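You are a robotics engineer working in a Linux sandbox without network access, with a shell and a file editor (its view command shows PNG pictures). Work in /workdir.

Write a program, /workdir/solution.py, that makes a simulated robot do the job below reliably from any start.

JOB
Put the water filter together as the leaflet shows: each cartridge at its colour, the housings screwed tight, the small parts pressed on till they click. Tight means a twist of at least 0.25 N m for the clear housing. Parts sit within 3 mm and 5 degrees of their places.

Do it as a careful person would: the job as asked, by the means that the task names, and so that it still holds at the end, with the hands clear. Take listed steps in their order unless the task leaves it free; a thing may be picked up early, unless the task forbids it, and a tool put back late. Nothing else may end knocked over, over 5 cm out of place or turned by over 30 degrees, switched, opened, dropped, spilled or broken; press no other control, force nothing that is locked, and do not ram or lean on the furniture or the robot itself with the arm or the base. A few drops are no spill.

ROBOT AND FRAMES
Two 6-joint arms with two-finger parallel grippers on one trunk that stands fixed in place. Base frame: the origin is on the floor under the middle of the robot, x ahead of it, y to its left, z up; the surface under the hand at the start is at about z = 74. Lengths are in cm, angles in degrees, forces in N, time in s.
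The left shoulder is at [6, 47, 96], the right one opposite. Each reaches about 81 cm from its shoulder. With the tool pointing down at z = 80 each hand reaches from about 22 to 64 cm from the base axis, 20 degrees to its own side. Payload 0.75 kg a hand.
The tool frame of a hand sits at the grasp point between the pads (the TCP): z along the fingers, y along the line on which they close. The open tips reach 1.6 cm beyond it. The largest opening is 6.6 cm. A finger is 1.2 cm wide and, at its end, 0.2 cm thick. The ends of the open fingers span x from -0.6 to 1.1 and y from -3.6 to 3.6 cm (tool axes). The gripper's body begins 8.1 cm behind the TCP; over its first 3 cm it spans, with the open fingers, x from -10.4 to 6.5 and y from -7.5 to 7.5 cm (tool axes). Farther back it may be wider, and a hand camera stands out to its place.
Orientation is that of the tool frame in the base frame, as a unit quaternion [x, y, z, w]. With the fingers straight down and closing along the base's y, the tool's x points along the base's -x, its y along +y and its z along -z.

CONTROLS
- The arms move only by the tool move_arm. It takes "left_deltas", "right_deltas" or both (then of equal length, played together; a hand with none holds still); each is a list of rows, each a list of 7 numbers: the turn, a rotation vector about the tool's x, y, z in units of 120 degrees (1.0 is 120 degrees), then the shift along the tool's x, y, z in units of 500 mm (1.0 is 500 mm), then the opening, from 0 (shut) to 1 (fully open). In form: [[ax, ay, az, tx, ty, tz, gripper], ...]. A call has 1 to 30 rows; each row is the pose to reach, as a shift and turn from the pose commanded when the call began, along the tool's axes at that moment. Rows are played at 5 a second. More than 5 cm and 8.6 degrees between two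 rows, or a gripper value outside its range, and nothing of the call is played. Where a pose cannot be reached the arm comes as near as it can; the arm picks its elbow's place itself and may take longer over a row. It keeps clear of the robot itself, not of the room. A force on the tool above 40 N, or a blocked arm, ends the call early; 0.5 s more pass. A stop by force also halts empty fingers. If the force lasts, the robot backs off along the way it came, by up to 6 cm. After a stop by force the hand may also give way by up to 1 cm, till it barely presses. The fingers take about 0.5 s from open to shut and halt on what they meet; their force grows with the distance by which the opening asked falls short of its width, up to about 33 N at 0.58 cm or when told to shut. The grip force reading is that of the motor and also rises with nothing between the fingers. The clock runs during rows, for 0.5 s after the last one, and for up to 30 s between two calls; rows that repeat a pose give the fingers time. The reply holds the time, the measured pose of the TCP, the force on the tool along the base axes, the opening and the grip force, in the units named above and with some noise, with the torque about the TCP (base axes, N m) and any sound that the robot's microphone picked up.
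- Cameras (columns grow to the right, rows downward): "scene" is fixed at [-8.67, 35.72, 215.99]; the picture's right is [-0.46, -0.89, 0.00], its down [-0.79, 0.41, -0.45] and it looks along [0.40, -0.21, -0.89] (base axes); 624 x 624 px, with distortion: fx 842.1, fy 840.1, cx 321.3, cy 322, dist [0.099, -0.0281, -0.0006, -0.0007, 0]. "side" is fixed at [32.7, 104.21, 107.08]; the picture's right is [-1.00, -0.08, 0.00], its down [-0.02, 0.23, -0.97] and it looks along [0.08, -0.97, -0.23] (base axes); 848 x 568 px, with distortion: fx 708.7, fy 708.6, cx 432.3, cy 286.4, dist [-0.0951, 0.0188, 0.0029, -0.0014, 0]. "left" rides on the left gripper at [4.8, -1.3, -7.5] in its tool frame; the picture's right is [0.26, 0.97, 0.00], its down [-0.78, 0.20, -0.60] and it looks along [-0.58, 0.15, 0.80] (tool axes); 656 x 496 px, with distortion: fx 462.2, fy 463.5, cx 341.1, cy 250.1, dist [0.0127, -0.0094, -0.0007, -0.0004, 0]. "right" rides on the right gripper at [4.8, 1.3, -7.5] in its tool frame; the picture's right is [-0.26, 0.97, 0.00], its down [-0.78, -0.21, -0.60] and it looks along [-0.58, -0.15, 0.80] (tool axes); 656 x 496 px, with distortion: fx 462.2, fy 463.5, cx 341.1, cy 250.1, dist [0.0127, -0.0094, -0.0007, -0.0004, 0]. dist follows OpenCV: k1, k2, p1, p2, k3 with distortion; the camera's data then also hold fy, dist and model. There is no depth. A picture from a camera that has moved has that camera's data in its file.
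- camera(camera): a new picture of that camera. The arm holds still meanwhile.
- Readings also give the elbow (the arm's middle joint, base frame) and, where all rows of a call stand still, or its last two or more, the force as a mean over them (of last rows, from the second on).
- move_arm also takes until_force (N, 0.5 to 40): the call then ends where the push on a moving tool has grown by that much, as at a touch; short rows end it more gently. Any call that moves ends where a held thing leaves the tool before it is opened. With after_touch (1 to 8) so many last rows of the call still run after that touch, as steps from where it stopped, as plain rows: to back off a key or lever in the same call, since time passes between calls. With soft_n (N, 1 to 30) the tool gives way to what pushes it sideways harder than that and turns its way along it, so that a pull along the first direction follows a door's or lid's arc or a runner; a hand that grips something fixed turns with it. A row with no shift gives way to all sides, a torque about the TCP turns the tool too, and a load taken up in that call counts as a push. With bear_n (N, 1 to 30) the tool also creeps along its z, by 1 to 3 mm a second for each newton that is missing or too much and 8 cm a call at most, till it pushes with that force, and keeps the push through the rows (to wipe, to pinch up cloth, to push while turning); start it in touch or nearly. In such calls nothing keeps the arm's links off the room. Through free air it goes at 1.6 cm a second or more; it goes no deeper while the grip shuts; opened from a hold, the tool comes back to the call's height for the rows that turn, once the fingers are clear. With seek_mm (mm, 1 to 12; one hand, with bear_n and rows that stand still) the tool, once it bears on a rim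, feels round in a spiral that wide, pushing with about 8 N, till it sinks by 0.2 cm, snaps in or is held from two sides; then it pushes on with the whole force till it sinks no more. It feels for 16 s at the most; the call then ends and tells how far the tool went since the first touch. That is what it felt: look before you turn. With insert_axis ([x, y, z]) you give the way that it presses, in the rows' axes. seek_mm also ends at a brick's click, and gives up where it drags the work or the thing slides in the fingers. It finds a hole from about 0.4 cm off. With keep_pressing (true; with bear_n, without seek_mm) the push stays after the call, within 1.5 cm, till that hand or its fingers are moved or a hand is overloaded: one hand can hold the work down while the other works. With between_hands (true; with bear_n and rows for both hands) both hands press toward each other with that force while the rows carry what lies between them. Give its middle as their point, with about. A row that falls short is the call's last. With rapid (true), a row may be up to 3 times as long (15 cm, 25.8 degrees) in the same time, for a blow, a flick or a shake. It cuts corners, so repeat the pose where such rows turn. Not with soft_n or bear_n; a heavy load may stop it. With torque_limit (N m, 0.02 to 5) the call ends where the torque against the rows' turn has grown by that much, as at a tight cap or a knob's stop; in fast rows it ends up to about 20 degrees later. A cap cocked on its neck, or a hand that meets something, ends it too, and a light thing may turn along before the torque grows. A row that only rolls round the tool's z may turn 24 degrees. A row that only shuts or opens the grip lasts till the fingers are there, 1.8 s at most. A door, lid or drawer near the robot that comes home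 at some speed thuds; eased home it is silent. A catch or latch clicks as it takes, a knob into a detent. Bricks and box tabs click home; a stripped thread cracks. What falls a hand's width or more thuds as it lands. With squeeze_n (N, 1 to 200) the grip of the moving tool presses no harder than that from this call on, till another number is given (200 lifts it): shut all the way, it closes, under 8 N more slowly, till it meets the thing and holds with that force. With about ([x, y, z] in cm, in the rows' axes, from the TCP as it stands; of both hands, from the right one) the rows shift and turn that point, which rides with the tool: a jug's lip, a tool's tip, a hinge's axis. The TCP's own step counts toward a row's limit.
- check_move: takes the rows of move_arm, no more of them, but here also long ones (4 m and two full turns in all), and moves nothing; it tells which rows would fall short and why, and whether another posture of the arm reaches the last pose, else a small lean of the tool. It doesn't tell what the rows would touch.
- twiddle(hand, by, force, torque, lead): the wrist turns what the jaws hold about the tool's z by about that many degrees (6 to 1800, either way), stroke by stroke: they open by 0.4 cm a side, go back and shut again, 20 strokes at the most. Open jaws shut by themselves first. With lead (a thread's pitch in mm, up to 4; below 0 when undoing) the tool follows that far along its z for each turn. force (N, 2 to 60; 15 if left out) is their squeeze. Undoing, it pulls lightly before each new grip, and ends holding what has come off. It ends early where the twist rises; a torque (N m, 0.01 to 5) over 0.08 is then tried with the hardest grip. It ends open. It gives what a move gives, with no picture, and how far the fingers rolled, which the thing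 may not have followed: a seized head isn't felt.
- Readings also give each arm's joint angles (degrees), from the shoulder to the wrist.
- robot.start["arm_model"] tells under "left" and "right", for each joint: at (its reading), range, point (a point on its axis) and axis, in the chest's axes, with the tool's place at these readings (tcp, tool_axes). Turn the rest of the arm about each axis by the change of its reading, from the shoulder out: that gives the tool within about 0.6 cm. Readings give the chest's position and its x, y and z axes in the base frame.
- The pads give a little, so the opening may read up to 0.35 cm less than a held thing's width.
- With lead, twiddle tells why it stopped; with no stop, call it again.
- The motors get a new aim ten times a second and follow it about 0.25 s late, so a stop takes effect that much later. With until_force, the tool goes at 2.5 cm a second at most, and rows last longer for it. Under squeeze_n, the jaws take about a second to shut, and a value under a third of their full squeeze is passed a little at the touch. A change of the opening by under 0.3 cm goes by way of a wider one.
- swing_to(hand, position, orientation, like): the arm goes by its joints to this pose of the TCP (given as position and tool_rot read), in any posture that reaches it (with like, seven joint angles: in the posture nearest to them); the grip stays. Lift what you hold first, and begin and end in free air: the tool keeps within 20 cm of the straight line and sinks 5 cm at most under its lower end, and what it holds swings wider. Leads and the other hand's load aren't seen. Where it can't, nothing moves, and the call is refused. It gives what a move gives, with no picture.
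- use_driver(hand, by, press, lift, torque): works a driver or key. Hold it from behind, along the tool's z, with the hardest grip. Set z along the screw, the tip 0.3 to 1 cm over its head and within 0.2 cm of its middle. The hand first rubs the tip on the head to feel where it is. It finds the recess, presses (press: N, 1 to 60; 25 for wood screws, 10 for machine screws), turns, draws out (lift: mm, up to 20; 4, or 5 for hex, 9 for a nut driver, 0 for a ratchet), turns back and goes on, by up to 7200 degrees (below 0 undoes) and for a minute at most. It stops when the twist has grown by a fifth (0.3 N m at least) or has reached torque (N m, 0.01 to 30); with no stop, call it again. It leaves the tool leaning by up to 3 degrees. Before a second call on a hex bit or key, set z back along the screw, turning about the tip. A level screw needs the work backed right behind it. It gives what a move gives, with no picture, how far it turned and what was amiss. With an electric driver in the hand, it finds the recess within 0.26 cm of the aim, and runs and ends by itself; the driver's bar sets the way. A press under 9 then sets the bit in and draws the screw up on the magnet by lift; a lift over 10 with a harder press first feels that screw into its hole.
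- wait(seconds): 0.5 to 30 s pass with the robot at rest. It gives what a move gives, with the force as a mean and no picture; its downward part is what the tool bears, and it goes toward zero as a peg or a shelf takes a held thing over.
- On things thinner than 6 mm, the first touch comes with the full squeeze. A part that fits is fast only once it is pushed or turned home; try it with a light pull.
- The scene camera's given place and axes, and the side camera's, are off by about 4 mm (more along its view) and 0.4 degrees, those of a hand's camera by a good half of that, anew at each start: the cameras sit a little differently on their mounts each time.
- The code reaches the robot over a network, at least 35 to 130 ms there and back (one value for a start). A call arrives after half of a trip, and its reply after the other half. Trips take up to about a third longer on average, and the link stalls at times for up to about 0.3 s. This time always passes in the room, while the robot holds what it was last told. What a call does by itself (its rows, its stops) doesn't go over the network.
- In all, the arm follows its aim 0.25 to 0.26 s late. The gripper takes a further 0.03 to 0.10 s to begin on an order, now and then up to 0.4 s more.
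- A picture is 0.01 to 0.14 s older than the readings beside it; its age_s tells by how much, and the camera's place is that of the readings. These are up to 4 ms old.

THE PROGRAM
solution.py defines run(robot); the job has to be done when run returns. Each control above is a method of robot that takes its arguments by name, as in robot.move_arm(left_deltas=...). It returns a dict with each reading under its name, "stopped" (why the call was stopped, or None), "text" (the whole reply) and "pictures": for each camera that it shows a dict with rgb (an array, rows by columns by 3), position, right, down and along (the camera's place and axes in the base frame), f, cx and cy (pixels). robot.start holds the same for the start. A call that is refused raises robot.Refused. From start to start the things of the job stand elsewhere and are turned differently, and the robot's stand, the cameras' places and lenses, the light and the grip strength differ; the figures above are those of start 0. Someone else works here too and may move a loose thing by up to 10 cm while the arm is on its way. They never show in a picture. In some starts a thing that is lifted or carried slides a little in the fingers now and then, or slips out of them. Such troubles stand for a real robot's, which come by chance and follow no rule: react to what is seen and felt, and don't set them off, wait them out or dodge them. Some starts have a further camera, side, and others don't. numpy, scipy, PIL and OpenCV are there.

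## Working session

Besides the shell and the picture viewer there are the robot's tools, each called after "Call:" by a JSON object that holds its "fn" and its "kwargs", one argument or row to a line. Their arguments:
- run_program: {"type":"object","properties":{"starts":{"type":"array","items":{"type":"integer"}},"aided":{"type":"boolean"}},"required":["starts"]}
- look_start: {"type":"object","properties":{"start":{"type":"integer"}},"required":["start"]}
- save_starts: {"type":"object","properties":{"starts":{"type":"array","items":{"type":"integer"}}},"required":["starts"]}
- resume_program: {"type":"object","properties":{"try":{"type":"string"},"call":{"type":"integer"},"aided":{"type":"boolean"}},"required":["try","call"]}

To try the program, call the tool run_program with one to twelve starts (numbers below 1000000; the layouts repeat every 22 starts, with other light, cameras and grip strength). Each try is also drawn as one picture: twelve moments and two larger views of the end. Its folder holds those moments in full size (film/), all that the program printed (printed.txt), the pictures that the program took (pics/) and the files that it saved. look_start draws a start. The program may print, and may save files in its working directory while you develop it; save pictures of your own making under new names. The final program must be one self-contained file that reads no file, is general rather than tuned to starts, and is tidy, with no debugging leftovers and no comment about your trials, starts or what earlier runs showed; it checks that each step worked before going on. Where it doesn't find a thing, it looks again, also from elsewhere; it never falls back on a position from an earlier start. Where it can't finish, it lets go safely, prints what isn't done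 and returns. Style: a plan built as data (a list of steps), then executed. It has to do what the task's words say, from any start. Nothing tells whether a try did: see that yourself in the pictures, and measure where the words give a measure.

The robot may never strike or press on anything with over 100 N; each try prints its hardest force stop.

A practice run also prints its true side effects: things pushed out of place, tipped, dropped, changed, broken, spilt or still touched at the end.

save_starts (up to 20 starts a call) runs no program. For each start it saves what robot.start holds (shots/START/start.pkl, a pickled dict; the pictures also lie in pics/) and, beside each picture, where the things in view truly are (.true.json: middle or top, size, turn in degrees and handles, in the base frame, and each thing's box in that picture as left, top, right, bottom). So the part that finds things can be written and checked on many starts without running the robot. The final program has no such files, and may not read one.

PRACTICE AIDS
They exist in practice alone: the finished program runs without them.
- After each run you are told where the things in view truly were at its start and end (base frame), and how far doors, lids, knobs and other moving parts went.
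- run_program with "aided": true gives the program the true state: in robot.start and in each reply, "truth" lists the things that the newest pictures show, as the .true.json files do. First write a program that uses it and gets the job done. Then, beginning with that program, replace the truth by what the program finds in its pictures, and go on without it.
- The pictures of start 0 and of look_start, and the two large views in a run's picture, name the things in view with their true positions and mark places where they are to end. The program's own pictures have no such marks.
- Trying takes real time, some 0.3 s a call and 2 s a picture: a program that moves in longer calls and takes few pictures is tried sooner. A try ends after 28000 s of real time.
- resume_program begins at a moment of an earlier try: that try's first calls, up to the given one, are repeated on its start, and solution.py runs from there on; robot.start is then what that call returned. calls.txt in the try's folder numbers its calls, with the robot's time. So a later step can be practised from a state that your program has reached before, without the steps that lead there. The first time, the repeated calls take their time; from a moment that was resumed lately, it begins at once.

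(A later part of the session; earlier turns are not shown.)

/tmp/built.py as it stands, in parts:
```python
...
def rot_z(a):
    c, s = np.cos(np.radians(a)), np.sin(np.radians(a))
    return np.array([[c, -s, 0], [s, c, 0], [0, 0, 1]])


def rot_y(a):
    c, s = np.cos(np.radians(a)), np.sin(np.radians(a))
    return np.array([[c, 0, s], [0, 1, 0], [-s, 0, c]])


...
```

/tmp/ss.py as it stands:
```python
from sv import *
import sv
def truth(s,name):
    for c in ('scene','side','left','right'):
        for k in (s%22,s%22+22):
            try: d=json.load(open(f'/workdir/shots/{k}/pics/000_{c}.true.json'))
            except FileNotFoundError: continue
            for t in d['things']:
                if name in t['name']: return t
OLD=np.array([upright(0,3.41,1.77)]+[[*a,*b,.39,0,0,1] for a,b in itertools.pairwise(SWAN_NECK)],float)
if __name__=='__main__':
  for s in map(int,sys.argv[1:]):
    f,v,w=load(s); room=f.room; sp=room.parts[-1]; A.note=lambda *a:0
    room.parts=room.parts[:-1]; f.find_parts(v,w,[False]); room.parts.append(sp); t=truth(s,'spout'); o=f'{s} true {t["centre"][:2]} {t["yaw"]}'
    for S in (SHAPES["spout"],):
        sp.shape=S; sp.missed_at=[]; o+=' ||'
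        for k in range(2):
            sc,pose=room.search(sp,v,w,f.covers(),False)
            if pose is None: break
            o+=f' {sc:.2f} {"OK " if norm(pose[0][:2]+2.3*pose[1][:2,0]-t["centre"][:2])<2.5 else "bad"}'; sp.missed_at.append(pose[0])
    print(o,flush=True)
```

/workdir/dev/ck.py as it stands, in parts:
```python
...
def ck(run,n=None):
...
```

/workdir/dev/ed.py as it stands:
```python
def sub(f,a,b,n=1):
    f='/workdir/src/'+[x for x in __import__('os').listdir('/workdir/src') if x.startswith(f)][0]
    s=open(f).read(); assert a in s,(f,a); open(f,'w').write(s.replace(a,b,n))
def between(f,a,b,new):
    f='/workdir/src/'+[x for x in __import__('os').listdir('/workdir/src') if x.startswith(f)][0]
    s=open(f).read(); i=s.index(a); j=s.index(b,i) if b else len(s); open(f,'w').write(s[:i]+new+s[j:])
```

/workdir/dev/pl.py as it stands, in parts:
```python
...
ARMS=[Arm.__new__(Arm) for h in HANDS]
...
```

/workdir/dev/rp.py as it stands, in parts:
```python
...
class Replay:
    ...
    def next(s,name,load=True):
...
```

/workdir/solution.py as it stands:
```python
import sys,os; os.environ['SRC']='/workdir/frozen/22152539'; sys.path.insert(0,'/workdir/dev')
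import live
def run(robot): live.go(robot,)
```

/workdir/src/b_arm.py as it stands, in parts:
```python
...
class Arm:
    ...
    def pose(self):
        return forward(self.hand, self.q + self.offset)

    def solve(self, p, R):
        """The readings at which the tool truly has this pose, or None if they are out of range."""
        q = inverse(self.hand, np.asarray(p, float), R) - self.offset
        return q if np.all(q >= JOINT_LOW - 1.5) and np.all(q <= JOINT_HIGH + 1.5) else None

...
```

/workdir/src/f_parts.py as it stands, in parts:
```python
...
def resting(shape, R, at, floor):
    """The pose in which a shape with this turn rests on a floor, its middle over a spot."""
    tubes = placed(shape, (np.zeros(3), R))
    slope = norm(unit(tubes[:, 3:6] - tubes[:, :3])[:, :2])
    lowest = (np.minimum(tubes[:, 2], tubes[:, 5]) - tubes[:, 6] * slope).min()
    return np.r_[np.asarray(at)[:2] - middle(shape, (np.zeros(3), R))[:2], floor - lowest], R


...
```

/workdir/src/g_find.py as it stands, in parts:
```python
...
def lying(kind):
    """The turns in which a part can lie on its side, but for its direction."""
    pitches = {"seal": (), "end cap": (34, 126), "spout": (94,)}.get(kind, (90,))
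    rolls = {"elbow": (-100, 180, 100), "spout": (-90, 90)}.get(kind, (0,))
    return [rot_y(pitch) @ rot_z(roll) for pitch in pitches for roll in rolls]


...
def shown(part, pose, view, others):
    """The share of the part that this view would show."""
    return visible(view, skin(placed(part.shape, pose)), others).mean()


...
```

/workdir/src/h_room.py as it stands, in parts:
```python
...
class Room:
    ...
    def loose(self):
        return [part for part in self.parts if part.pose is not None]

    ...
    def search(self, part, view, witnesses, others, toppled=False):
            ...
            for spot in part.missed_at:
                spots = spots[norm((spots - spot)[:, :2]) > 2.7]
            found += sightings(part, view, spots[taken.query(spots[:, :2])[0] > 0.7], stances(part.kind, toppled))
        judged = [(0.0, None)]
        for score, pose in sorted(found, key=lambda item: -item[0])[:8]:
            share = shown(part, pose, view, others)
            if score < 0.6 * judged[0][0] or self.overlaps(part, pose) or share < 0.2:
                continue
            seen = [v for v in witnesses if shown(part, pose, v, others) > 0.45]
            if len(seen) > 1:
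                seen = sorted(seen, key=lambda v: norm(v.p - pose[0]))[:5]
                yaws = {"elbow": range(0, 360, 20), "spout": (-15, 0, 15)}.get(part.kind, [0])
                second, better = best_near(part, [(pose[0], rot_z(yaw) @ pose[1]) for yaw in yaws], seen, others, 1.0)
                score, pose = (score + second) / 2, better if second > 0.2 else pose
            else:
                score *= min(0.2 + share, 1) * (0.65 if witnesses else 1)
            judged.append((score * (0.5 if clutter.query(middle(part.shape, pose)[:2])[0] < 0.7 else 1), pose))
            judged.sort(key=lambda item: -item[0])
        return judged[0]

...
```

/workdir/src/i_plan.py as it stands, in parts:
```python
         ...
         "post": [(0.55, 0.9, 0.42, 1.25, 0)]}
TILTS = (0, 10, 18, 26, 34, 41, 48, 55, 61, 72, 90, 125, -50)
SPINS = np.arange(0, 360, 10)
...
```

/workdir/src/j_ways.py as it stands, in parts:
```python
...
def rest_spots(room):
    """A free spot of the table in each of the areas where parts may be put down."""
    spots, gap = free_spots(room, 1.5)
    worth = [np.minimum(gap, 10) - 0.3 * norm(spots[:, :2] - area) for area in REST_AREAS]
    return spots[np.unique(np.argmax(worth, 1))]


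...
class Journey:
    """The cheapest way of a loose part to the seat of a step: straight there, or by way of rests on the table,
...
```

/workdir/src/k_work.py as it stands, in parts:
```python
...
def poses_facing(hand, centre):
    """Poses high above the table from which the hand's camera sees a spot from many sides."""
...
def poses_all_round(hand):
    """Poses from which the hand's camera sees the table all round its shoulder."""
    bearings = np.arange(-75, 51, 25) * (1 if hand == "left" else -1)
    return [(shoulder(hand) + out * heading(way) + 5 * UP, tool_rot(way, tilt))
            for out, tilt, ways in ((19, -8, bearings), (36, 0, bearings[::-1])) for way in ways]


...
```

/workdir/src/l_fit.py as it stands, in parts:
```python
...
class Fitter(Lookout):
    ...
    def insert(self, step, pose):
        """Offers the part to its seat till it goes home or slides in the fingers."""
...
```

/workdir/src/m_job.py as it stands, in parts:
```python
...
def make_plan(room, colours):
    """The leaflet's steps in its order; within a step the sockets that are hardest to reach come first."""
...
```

```bash
cd /workdir; sed -i 's/o+=f. | {"OK " if ok else "bad"} {sc:.2f} n{len(seen)}/o+=f'"'"' | {"OK " if ok else "bad"} {pose[0][:2].round()} shown {shown(sp,pose,v,others):.2f} {sc:.2f} n{len(seen)}/' /tmp/ss2.py; (dev/py /tmp/ss2.py x 77 71 78 59 69 > /tmp/a.txt 2>&1 &) ; dev/py /tmp/ss2.py y 82 85 70 50 53; sleep 10; cat /tmp/a.txt
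```

```text
82 | OK  [ 27. -36.] shown 1.00 0.20 n0 sh 0.00 collar 0.00
85 | OK  [ 40. -31.] shown 1.00 0.24 n0 sh 0.00 collar 0.00 | bad [ 43. -40.] shown 0.30 0.07 n0 sh 0.00 collar 0.00
70 | OK  [ 36. -12.] shown 1.00 0.26 n1 sh 0.37 collar 0.01 | OK  [ 31. -17.] shown 1.00 0.10 n1 sh 0.34 collar 0.00
50 | OK  [ 34. -27.] shown 1.00 0.24 n0 sh 0.00 collar 0.00
53 | OK  [ 41. -46.] shown 1.00 0.25 n0 sh 0.00 collar 0.00
77 | OK  [31. -0.] shown 1.00 0.27 n1 sh 0.22 collar 0.00 | bad [ 48. -47.] shown 0.50 0.23 n0 sh 0.00 collar 0.00 | bad [48. 18.] shown 1.00 0.11 n5 sh 0.18 collar 0.23
71 | bad [ 43. -52.] shown 0.58 0.26 n0 sh 0.00 collar 0.00 | OK  [ 42. -30.] shown 1.00 0.25 n0 sh 0.00 collar 0.00 | bad [ 53. -42.] shown 0.70 0.09 n0 sh 0.00 collar 0.00
78 | OK  [ 61. -27.] shown 1.00 0.32 n5 sh 0.53 collar 0.51 | bad [ 49. -57.] shown 0.53 0.23 n0 sh 0.00 collar 0.00
59 | OK  [ 40. -30.] shown 1.00 0.24 n0 sh 0.00 collar 0.00 | bad [ 66. -58.] shown 0.48 0.21 n2 sh 0.17 collar 0.17 | bad [ 61. -58.] shown 0.42 0.09 n1 sh 0.12 collar 0.14
```

```bash
cd /workdir; python - <<'E'
import sys; sys.path.insert(0,'dev')
from ed import *
sub('h','''                score *= min(0.2 + share, 1) * (0.65 if witnesses else 1)
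''','''                score *= share ** (2 if part.colour == "chrome" else 0.5) * (0.65 if witnesses else 1)
''')
E
(dev/py /tmp/ss.py 77 71 78 44 46 50 51 52 53 54 > /tmp/a.txt 2>&1 &) ; dev/py /tmp/ss.py 57 59 61 67 68 69 70 80 82 85; sleep 20; cat /tmp/a.txt; cat dev/launch.sh; cat dev/stats.py
```

```text
57 true [52.9, -33.7] 6.0 || 0.37 OK  0.14 bad
59 true [37.8, -30.3] -158.0 || 0.24 OK  0.21 bad
61 true [41.2, -30.0] 123.0 || 0.27 OK  0.03 bad
67 true [45.4, -36.4] 146.0 || 0.31 OK 
68 true [45.2, 2.5] 134.0 || 0.33 OK  0.01 bad
69 true [67.2, -14.5] -116.0 || 0.39 OK  0.12 bad
70 true [34.0, -13.9] -127.0 || 0.26 OK  0.10 OK 
80 true [47.2, -48.5] -143.0 || 0.34 OK 
82 true [25.2, -36.2] 172.0 || 0.20 OK 
85 true [39.6, -28.6] 100.0 || 0.24 OK  0.01 bad
77 true [29.3, -2.5] -112.0 || 0.27 OK  0.11 bad
71 true [39.2, -30.5] 177.0 || 0.25 OK  0.11 bad
78 true [59.9, -30.2] -93.0 || 0.32 OK  0.09 bad
44 true [54.5, -30.1] 53.0 || 0.29 OK  0.01 bad
46 true [45.2, 2.5] 134.0 || 0.33 OK  0.03 bad
50 true [33.7, -29.4] -114.0 || 0.24 OK 
51 true [45.9, -49.2] -110.0 || 0.33 OK  0.14 OK 
52 true [52.2, -28.4] 84.0 || 0.31 OK  0.04 bad
53 true [40.3, -43.7] 102.0 || 0.25 OK 
54 true [53.5, -23.0] -170.0 || 0.30 OK  0.02 bad
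#!/bin/bash
# usage: launch.sh 'arguments of go'   -- freezes the sources and writes a development solution.py
d=/workdir/frozen/$(date +%d%H%M%S); mkdir -p $d; cp /workdir/src/*.py $d
cat > /workdir/solution.py <<F
import sys,os; os.environ['SRC']='$d'; sys.path.insert(0,'/workdir/dev')
import live
def run(robot): live.go(robot,$1)
F
import sys,glob,re,collections,numpy as np
np.set_printoptions(precision=2,suppress=True,linewidth=200)
S=collections.defaultdict(list)
def nums(l): return [float(x) for x in re.findall(r'-?\d+\.\d+',l)]
def q(v): return np.percentile(v,[0,2,10,50,90,98,100])
for f in sorted(glob.glob(f'/workdir/runs/{sys.argv[1]}*/log.txt')):
    kind=''
    for l in open(f):
        w=l.split(); 
        if len(w)<3: continue
        x=nums(l)
        if w[1]=='pick': kind=w[3][:5]
        if w[1]=='base': S['base share'].append(x[4]); S['base shift'].append(np.hypot(x[0],x[1]))
        if w[1]=='locate': S['locate share '+w[3][:5]].append(x[6]); S['locate score '+w[3][:5]].append(x[7])
        if w[1]=='seated': S['seated share '+w[3][:5]].append(x[6]); S['seated xy '+w[3][:5]].append(np.hypot(x[0],x[1]))
        if w[1:3]==['in','hand']: S['held share '+kind].append(x[6])
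        if w[1]=='offer': S['offers '+kind].append(np.hypot(x[0],x[1]))
        if w[1]=='found': S['found '+w[3][:5]].append(x[0])
for k in sorted(S):
    if len(sys.argv)<3 or re.search(sys.argv[2],k): print(k.ljust(20),len(S[k]),q(S[k]))
```

```bash
cd /workdir; python - <<'E'
import sys; sys.path.insert(0,'dev')
from ed import *
sub('h','''            else:
                score *= share ** (2 if part.colour == "chrome" else 0.5) * (0.65 if witnesses else 1)
''','''            elif witnesses:
                score *= 0.65
''')
sub('h','''            seen = [v for v in witnesses if shown(part, pose, v, others) > 0.45]
''','''            score *= share ** (2 if part.colour == "chrome" else 0.5)
            seen = [v for v in witnesses if shown(part, pose, v, others) > 0.45]
''')
E
(dev/py /tmp/ss.py 77 71 78 44 46 50 51 52 53 54 > /tmp/a.txt 2>&1 &) ; dev/py /tmp/ss.py 57 59 61 67 68 69 70 80 82 85; sleep 20; cat /tmp/a.txt; dev/py dev/stats.py '02[89]' found
```

```text
57 true [52.9, -33.7] 6.0 || 0.37 OK  0.14 bad
59 true [37.8, -30.3] -158.0 || 0.24 OK  0.10 bad
61 true [41.2, -30.0] 123.0 || 0.27 OK  0.03 bad
67 true [45.4, -36.4] 146.0 || 0.31 OK 
68 true [45.2, 2.5] 134.0 || 0.33 OK  0.01 bad
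69 true [67.2, -14.5] -116.0 || 0.39 OK  0.12 bad
70 true [34.0, -13.9] -127.0 || 0.26 OK  0.10 OK 
80 true [47.2, -48.5] -143.0 || 0.34 OK 
82 true [25.2, -36.2] 172.0 || 0.20 OK 
85 true [39.6, -28.6] 100.0 || 0.24 OK  0.01 bad
77 true [29.3, -2.5] -112.0 || 0.27 OK  0.11 bad
71 true [39.2, -30.5] 177.0 || 0.25 OK  0.11 bad
78 true [59.9, -30.2] -93.0 || 0.32 OK  0.09 bad
44 true [54.5, -30.1] 53.0 || 0.29 OK  0.01 bad
46 true [45.2, 2.5] 134.0 || 0.33 OK  0.03 bad
50 true [33.7, -29.4] -114.0 || 0.24 OK 
51 true [45.9, -49.2] -110.0 || 0.33 OK  0.14 OK 
52 true [52.2, -28.4] 84.0 || 0.31 OK  0.04 bad
53 true [40.3, -43.7] 102.0 || 0.25 OK 
54 true [53.5, -23.0] -170.0 || 0.30 OK  0.02 bad
found cartr          62 [0.23 0.43 0.48 0.73 0.83 0.86 0.91]
found drain          20 [0.37 0.41 0.49 0.69 0.82 0.83 0.84]
found elbow          28 [0.   0.   0.   0.59 0.68 0.68 0.68]
found end            106 [0.   0.   0.   0.63 0.76 0.8  0.84]
found housi          63 [0.48 0.48 0.51 0.71 0.75 0.77 0.79]
found knob           28 [0.21 0.22 0.26 0.6  0.69 0.78 0.86]
found seal           73 [0.   0.   0.46 0.65 0.83 0.9  0.93]
found spout          21 [0.18 0.18 0.19 0.28 0.37 0.52 0.6 ]
```

```bash
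cd /workdir; cat dev/ck.py; cat dev/live.py; cat dev/pl.py
```

```text
import sys,glob,re; sys.path.insert(0,'/workdir/dev')
import all as A
from all import *
def ck(run,n=None):
    d=glob.glob(f'/workdir/runs/{run}')[0]; ns=sorted(int(f.split('_')[-1][:-4]) for f in glob.glob(d+'/ck_*.pkl')); k=max(x for x in ns if n is None or x<=n)
    class U(pickle.Unpickler):
        def persistent_load(s,i): return None
    f=U(open(f'{d}/ck_{k}.pkl','rb')).load()[0]
    for p in f.room.parts:
        p.shape=SHAPES[p.kind]
        if not hasattr(p,'strayed'): p.strayed=False; p.missed_at=[]; p.snags=0.
    return f
def log(run): return open(f'/workdir/runs/{run}/log.txt').read().split('\n')
def ws(run): return sorted(int(f[-8:-4]) for f in glob.glob(f'/workdir/runs/{run}/w*.pkl'))
# development only: logging, pictures and checkpoints round the real program
import all as A
from all import *
from hook import *
import hook,traceback,resource
ST=dict(robot=None,n=0)
def fmt(x):
    if isinstance(x,(float,np.floating)): return f'{x:.2f}'
    if isinstance(x,np.ndarray): return '['+' '.join(fmt(v) for v in x)+']'
    if isinstance(x,(tuple,list)): return '('+' '.join(fmt(v) for v in x)+')'
    return str(x)
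def note(*a): say(f"{ST['robot'].n:4d}",*map(fmt,a))
def shot(v,Ts,name=''):
    im=bright(v); n=ST['robot'].n
    for T in Ts:
        for p in v.project(outline(v,T,np.vstack(Ts),6)[0]): cv2.circle(im,tuple((p*8).round().astype(int)),6,(255,0,255),-1,cv2.LINE_AA,3)
    cv2.imwrite(f'v{v.call:04d}_{name}.jpg',im[::-1,::-1])
A.note,A.shot=note,shot
_look=Lookout.look
def look(s):
    v=_look(s); v.call=s.robot.n
    d={k:x for k,x in v.__dict__.items() if k not in('clear','rgb')}; d['png']=cv2.imencode('.png',v.rgb)[1]; d['held']=s.held; d['part']=s.part and s.part.name; d['hand']=s.arm.hand
    pickle.dump(d,open(f'w{v.call:04d}.pkl','wb')); return v
Lookout.look=look
_persist=A.persist
def persist(f,action,tries=12):
    step=getattr(action,'args',[None])[0]
    if f.room: checkpoint(f.robot,(f,ST.get('plan')),f'{step and tuple(step)} mem={resource.getrusage(0).ru_maxrss//1000} cpu={time.process_time():.0f}')
    if step and ST.get('until') and ST['until'](step): raise SystemError('stop here')
    if step and f.robot.truth and ST.get('truth'): pass
    return _persist(f,action,tries)
A.persist=persist
_mp=A.shut_in
def shut_in(arms,room,plan):
    e=_mp(arms,room,plan); ST['plan']=e+[s for s in plan if s not in e]; note('early',[s.kind for s in e]); return e
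A.shut_in=shut_in
def go(robot,until=None,resume=None,only=None):
    robot=ST['robot']=Spy(robot); ST['until']=until
    try:
        if resume:
            f,plan=restore(robot,*resume); ST['plan']=plan
            if plan is None:
                plan=make_plan(f.room,('white','black','orange')); persist(f,functools.partial(f.draw_base_near,plan[0])); shut_in(f.arms,f.room,plan); plan=ST['plan']
            for step in plan:
                if any(p.seat and p.step==step for p in f.room.parts) or only and not only(step): continue
                if step.kind in POSTS: persist(f,functools.partial(f.draw_base_near,step))
                persist(f,functools.partial(f.fit,step))
            persist(f,f.park)
        else: A.run(robot)
    except BaseException as e: say(traceback.format_exc() if not isinstance(e,SystemError) else 'stopped'); print('ended by',repr(e))
    say(f'== end t={robot.t} real={time.time()-T0:.0f}')
import sys; sys.path.insert(0,'/workdir/dev')
from all import *
import all as A
ARMS=[Arm.__new__(Arm) for h in HANDS]
for a,h in zip(ARMS,HANDS): a.hand=h; a.offset=np.zeros(6); a.opening=6.6; a.q=inverse(h,*parked(h))
def mount(h):
    s=-1 if h=='left' else 1; R=np.array([[-.26*s,.97,0],[-.78,-.21*s,-.6],[-.58,-.15*s,.8]]).T; u,_,vt=np.linalg.svd(R); return np.array([4.8,1.3*s,-7.5]),u@vt
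def dry(room,verbose=True):
    for _ in range(5):
        far=too_far(room.base)
        if far.max()<=(1.5 if _==0 else .5): break
        pull=choose_pull(ARMS,room); print('  far',far,pull and (pull[0].hand,pull[2],[p.name for p in room.loose() if Fitter.blocks(None,p,pull)]))
        if not pull: break
        room.base=pull[3][-1]
    plan=make_plan(room,('white','black','orange')); e=shut_in(ARMS,room,plan); plan=e+[s for s in plan if s not in e]; o=''
    for step in plan:
        t0=time.time(); o+=f' | {step.kind[:4]}'
        for hop in range(8):
            j=choose_journey(ARMS,room,[p for p in room.loose() if (p.kind,p.colour)==(step.kind,step.colour)],step); p=j.part
            o+=f" {'' if j.step else 'ASIDE:'+p.kind}{j.arm.hand[0].upper()}{j.hold.tilt}:{j.cost:.0f}"
            if j.cost==np.inf: break
            a=j.arm
            try:
                V=viewpoints(a,mount(a.hand),skin(placed(p.shape,p.pose)),room,room.tubes([p]),1)
                a.q=V[0]; route(a,a.solve(*j.grasp(4)),room.points(),room.floor,NOTHING)
                g=j.grasp(); held=relative(g,p.pose); p.pose=None; a.q=a.solve(g[0]+UP*j.rise,g[1])
                pose,final=j.next_stop(held,True)
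                t=tool_for((pose[0]+UP*(rise_from(p.kind) if final else LIFT),pose[1]),held)
                route(a,a.solve(*t),room.points(),room.floor,placed(p.shape,held))
                if final:
                    p.step,p.seat=step,room.seat(step); t=tool_for(pose,held); a.q=a.solve(t[0]-4*t[1][:,2],t[1])
                    V=viewpoints(a,mount(a.hand),skin(placed(p.shape,pose)),room,room.tubes([p]),2); route(a,V[0],room.points(),room.floor,NOTHING)
                    if p.kind=='housing':
                        r=turning_range(ARMS,room,(pose[0],np.eye(3)),room.points()); o+=f' turn {r[0].hand[0]}{r[1].tilt}/{r[2]-r[3]}'; p.seat=(p.seat[0]-UP,p.seat[1])
                    break
                p.pose=pose
            except Trouble as t: o+=f' !{t}'; p.step,p.seat,p.pose=step,room.seat(step),None; break
        if time.time()-t0>12: o+=f' ({time.time()-t0:.0f}s)'
    print(o,flush=True)
if __name__=='__main__':
    for s in sys.argv[1:]:
        room=pickle.load(open(f'/tmp/room_{s}.pkl','rb')); t0=time.time(); print(s)
        for p in room.parts: p.step=None
        room.fixed=np.vstack([room.fixed,PLATFORM]); dry(room); print('  ',round(time.time()-t0))
```

```bash
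cd /workdir; cat > /tmp/t1.py <<'E'
from ck import *
from pl import ARMS
A.note=lambda *a:0
for h,a in zip(HANDS,ARMS):
    print(h,[a.solve(*p) is not None for p in poses_all_round(h)], [a.solve(*p) is not None for p in poses_facing(h,np.array([44,0,77.]))])
f=ck('029_start68',150); room=f.room
plan=make_plan(room,('white','black','orange'))
for kind in ('knob','end cap','elbow','drain cap','housing'):
    p=next(p for p in room.parts if p.kind==kind and p.pose is not None); old=p.pose
    step=next(s for s in plan if s.kind==kind)
    for name,R in [('flip',rot_y(180))]+[('lie',R) for R in lying(kind)[:1]]:
        p.pose=resting(p.shape,R,(38,2),room.floor); t=time.time()
        j=Journey(f.arms,room,p,step); print(kind,name,j.arm.hand,j.hold.tilt,j.hold.height,round(j.cost,1),j.straight,round(time.time()-t,1),flush=True)
    p.pose=old
f=ck('029_start78',206); room=f.room
for p in room.loose():
    if p.kind=='cartridge':
        step=Step('cartridge',p.colour,SOCKETS[0],0); j=Journey(f.arms,room,p,step); print(p.name,p.pose[0],j.arm.hand,j.hold.tilt,j.cost)
E
dev/py /tmp/t1.py
```

```text
left [True, True, True, True, True, True, True, True, True, True, True, True] [True, True, True, True, True, False, True, True, True]
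right [True, True, True, True, True, True, True, True, True, True, True, True] [True, True, True, True, True, False, True, True, True]
knob flip left 0 1.5 inf False 2.3
knob lie left 125 1.5 10.3 False 1.4
end cap flip left 0 1.95 inf False 6.9
end cap lie right 61 1.95 2.8 True 6.3
elbow flip left 0 1.8 inf True 10.9
elbow lie left 0 1.8 inf True 5.0
drain cap flip left 0 1.3 inf False 3.3
drain cap lie right 125 1.3 11.9 False 3.0
housing flip left 0 7.2 inf False 4.2
housing lie right 90 8.5 7.9 True 4.3
orange cartridge [79.6  28.32 74.48] left 72 9.239994323585506
black cartridge [27.37  9.93 74.48] left 26 0.06969435319497531
white cartridge [40.05 29.9  74.48] left 26 0.07996090635634406
```

```bash
cd /workdir; cat > /tmp/t1.py <<'E'
from ck import *
from pl import ARMS
A.note=lambda *a:0
if len(sys.argv)>1: A.TILTS=A.TILTS+tuple(map(int,sys.argv[1:]))
f=ck('029_start68',1500); room=f.room
plan=make_plan(room,('white','black','orange'))
for p in room.parts: p.snags=0.
S=rest_spots(room); print(S[:,:2])
for kind in ('knob','end cap','elbow','drain cap','housing'):
    p=next(p for p in room.parts if p.kind==kind); old=p.pose,p.seat; p.seat=None
    step=p.step or next(s for s in plan if s.kind==kind)
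    for name,R in [('flip',rot_y(180))]+[('lie',R) for R in lying(kind)[:1]]:
      o=f'{kind} {name}'
      for spot,yaw in zip(S[::2],(0,100,230)):
        p.pose=resting(p.shape,rot_z(yaw)@R,spot,room.floor); t=time.time()
        j=Journey(f.arms,room,p,step); o+=f' | {j.arm.hand} {j.hold.tilt} {j.hold.height} {j.cost:.1f} {j.straight} {time.time()-t:.0f}s'
      print(o,flush=True)
    p.pose,p.seat=old
E
grep -n "==" runs/029_start68/log.txt | head -40; (dev/py /tmp/t1.py 155 -125 > /tmp/a.txt 2>&1 &); dev/py /tmp/t1.py; sleep 30; cat /tmp/a.txt
```

```text
18:== checkpoint 44 t=57.0 real=110 ('seal', 'red', (-12.0, 2.5), 0) mem=327 cpu=11
20:== checkpoint 44 t=57.0 real=114 ('seal', 'red', (-12.0, 2.5), 0) mem=327 cpu=14
34:== checkpoint 81 t=135.0 real=234 ('seal', 'red', (-3.5, 2.5), 0) mem=327 cpu=23
47:== checkpoint 113 t=188.2 real=318 ('seal', 'red', (5.0, 2.5), 0) mem=327 cpu=29
69:== checkpoint 164 t=265.4 real=439 ('cartridge', 'white', (-12.0, 2.5), 0) mem=327 cpu=38
84:== checkpoint 195 t=315.6 real=520 ('cartridge', 'black', (-3.5, 2.5), 0) mem=327 cpu=42
99:== checkpoint 225 t=363.1 real=598 ('cartridge', 'orange', (5.0, 2.5), 0) mem=327 cpu=45
114:== checkpoint 253 t=403.5 real=668 ('end cap', 'blue', (-12.0, 2.5), 0) mem=327 cpu=48
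130:== checkpoint 288 t=463.4 real=764 ('end cap', 'blue', (-3.5, 2.5), 0) mem=327 cpu=55
146:== checkpoint 324 t=516.0 real=843 ('end cap', 'blue', (5.0, 2.5), 0) mem=327 cpu=60
167:== checkpoint 385 t=610.3 real=993 ('housing', 'clear', (-12.0, 2.5), 0) mem=327 cpu=71
209:== checkpoint 515 t=869.4 real=1527 ('housing', 'clear', (-3.5, 2.5), 0) mem=327 cpu=83
254:== checkpoint 662 t=1136.6 real=2093 ('housing', 'clear', (5.0, 2.5), 0) mem=327 cpu=96
303:== checkpoint 807 t=1403.5 real=2598 ('elbow', 'green', (-15.0, -4.6), 180) mem=327 cpu=107
304:== checkpoint 807 t=1403.5 real=2598 ('elbow', 'green', (-15.0, -4.6), 180) mem=327 cpu=107
419:== checkpoint 1154 t=1878.0 real=3412 ('drain cap', 'yellow', (0.8, -4.8), 0) mem=327 cpu=146
686:== checkpoint 1357 t=2207.8 real=4085 ('drain cap', 'yellow', (0.8, -4.8), 0) mem=327 cpu=165
722:== checkpoint 1388 t=2268.6 real=4150 ('knob', 'black', (13.5, -4.0), 0) mem=327 cpu=169
723:== checkpoint 1388 t=2268.6 real=4150 ('knob', 'black', (13.5, -4.0), 0) mem=327 cpu=169
879:== checkpoint 1525 t=2452.8 real=4419 ('spout', 'chrome', (13.5, 3.0), 0) mem=327 cpu=178
880:== checkpoint 1525 t=2452.8 real=4420 ('spout', 'chrome', (13.5, 3.0), 0) mem=327 cpu=179
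917:== checkpoint 1557 t=2514.6 real=4502 None mem=327 cpu=187
919:== end t=2520.9 real=4507
[[ 30.5 -24.5]
 [ 30.5   5.5]
 [ 30.5  23.5]
 [ 32.   50.5]
 [ 36.5  -5. ]
 [ 42.5 -29. ]]
knob flip | left 0 1.5 inf True 2s | left 0 1.5 inf True 1s | left 0 1.5 inf True 1s
knob lie | right 48 1.5 6.8 False 2s | left 55 1.5 2.0 True 3s | right 48 1.5 8.7 False 3s
end cap flip | left 0 1.95 inf True 12s | left 0 1.95 inf True 11s | left 0 1.95 inf True 10s
end cap lie | left 0 1.95 inf True 10s | left 0 1.95 inf True 9s | left 0 1.95 inf True 8s
elbow flip | left 0 1.8 inf True 17s | left 0 1.8 inf True 14s | left 0 1.8 inf True 14s
elbow lie | left 0 1.8 inf True 9s | left 0 1.8 inf True 7s | left 0 1.8 inf True 8s
drain cap flip | left 0 1.3 inf False 4s | left 0 1.3 inf False 3s | left 0 1.3 inf False 4s
drain cap lie | right 55 1.3 12.2 False 3s | left 55 1.3 6.1 True 3s | left 90 1.3 13.7 False 3s
housing flip | left 0 7.2 inf False 5s | left 0 7.2 inf False 4s | left 0 7.2 inf False 4s
housing lie | right 48 7.2 5.9 False 4s | left 48 7.2 1.4 True 4s | left 72 7.2 4.0 True 4s
[[ 30.5 -24.5]
 [ 30.5   5.5]
 [ 30.5  23.5]
 [ 32.   50.5]
 [ 36.5  -5. ]
 [ 42.5 -29. ]]
knob flip | right -125 1.5 14.5 False 2s | left -125 1.5 14.4 False 2s | left -125 1.5 13.7 False 2s
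knob lie | right 48 1.5 6.8 False 3s | left 55 1.5 2.0 True 3s | right 48 1.5 8.7 False 2s
end cap flip | left 0 1.95 inf True 13s | left 0 1.95 inf True 11s | left 0 1.95 inf True 10s
end cap lie | left 0 1.95 inf True 9s | left 0 1.95 inf True 10s | left 0 1.95 inf True 10s
elbow flip | left 0 1.8 inf True 20s | left 0 1.8 inf True 17s | left 0 1.8 inf True 17s
elbow lie | left 0 1.8 inf True 9s | left 0 1.8 inf True 7s | left 0 1.8 inf True 7s
drain cap flip | right -125 1.3 19.0 False 3s | left -125 1.3 18.9 False 3s | left -125 1.3 18.2 False 3s
drain cap lie | right 55 1.3 12.2 False 4s | left 55 1.3 6.1 True 3s | left 90 1.3 13.7 False 3s
housing flip | right -125 7.2 10.8 False 5s | left -125 7.2 10.5 False 5s | left -125 7.2 9.8 False 4s
housing lie | right 48 7.2 5.9 False 5s | left 48 7.2 1.4 True 4s | left 72 7.2 4.0 True 4s
```

```bash
cd /workdir; sed -i 's/TILTS = (0, 10, 18, 26, 34, 41, 48, 55, 61, 72, 90, 125, -50)/TILTS = (0, 10, 18, 26, 34, 41, 48, 55, 61, 72, 90, 125, -50, -125)/' src/i_plan.py; sed -i "s/ck('029_start68',1500)/ck('029_start68',330)/; s/p=next(p for p in room.parts if p.kind==kind)/p=[p for p in room.parts if p.kind==kind and p.seat is None][0]/; s/step=p.step or next(s for s in plan if s.kind==kind)/step=[s for s in plan if s.kind==kind][-1]/" /tmp/t1.py; dev/py /tmp/t1.py
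```

```text
[[ 30.5 -24.5]
 [ 30.5   5.5]
 [ 30.5  23.5]
 [ 32.   50.5]
 [ 35.  -15.5]
 [ 36.5 -30.5]]
knob flip | right -125 1.5 14.9 False 1s | left -125 1.5 14.5 False 2s | left -125 1.5 13.9 False 1s
knob lie | right 90 1.5 9.8 False 1s | left 55 1.5 2.0 True 2s | right 48 1.5 8.6 False 1s
end cap flip | right -125 1.0 21.8 False 6s | left -125 1.0 21.2 False 6s | left -125 1.0 20.6 False 5s
end cap lie | right 26 1.95 5.0 False 5s | left 26 1.95 0.0 True 5s | left 55 1.95 1.6 True 4s
elbow flip | left 0 1.8 inf True 11s | left 0 1.8 inf True 10s | left 0 1.8 inf True 8s
elbow lie | left 0 1.8 inf True 6s | left 0 1.8 inf True 5s | left 0 1.8 inf True 5s
drain cap flip | left 0 1.3 inf True 3s | left 0 1.3 inf True 3s | left 0 1.3 inf True 3s
drain cap lie | left 0 1.3 inf True 3s | left 0 1.3 inf True 3s | left 0 1.3 inf True 3s
housing flip | right -125 7.2 10.9 False 4s | left -125 7.2 10.4 False 4s | left -125 7.2 9.9 False 3s
housing lie | right 90 7.2 9.6 False 3s | left 48 7.2 1.3 True 4s | right 48 7.2 6.5 False 3s
```

```bash
cd /workdir; python dev/build.py /tmp/built.py; dev/launch.sh ""; free -m; df -h /workdir | tail -1
```

```text
unused: set()
unused methods: []
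2308 lines -> /tmp/built.py
               total        used        free      shared  buff/cache   available
Mem:            3984         408        3274          13         552        3575
Swap:              0           0           0
/dev/vda        252G  6.5G   75G   8% /
```

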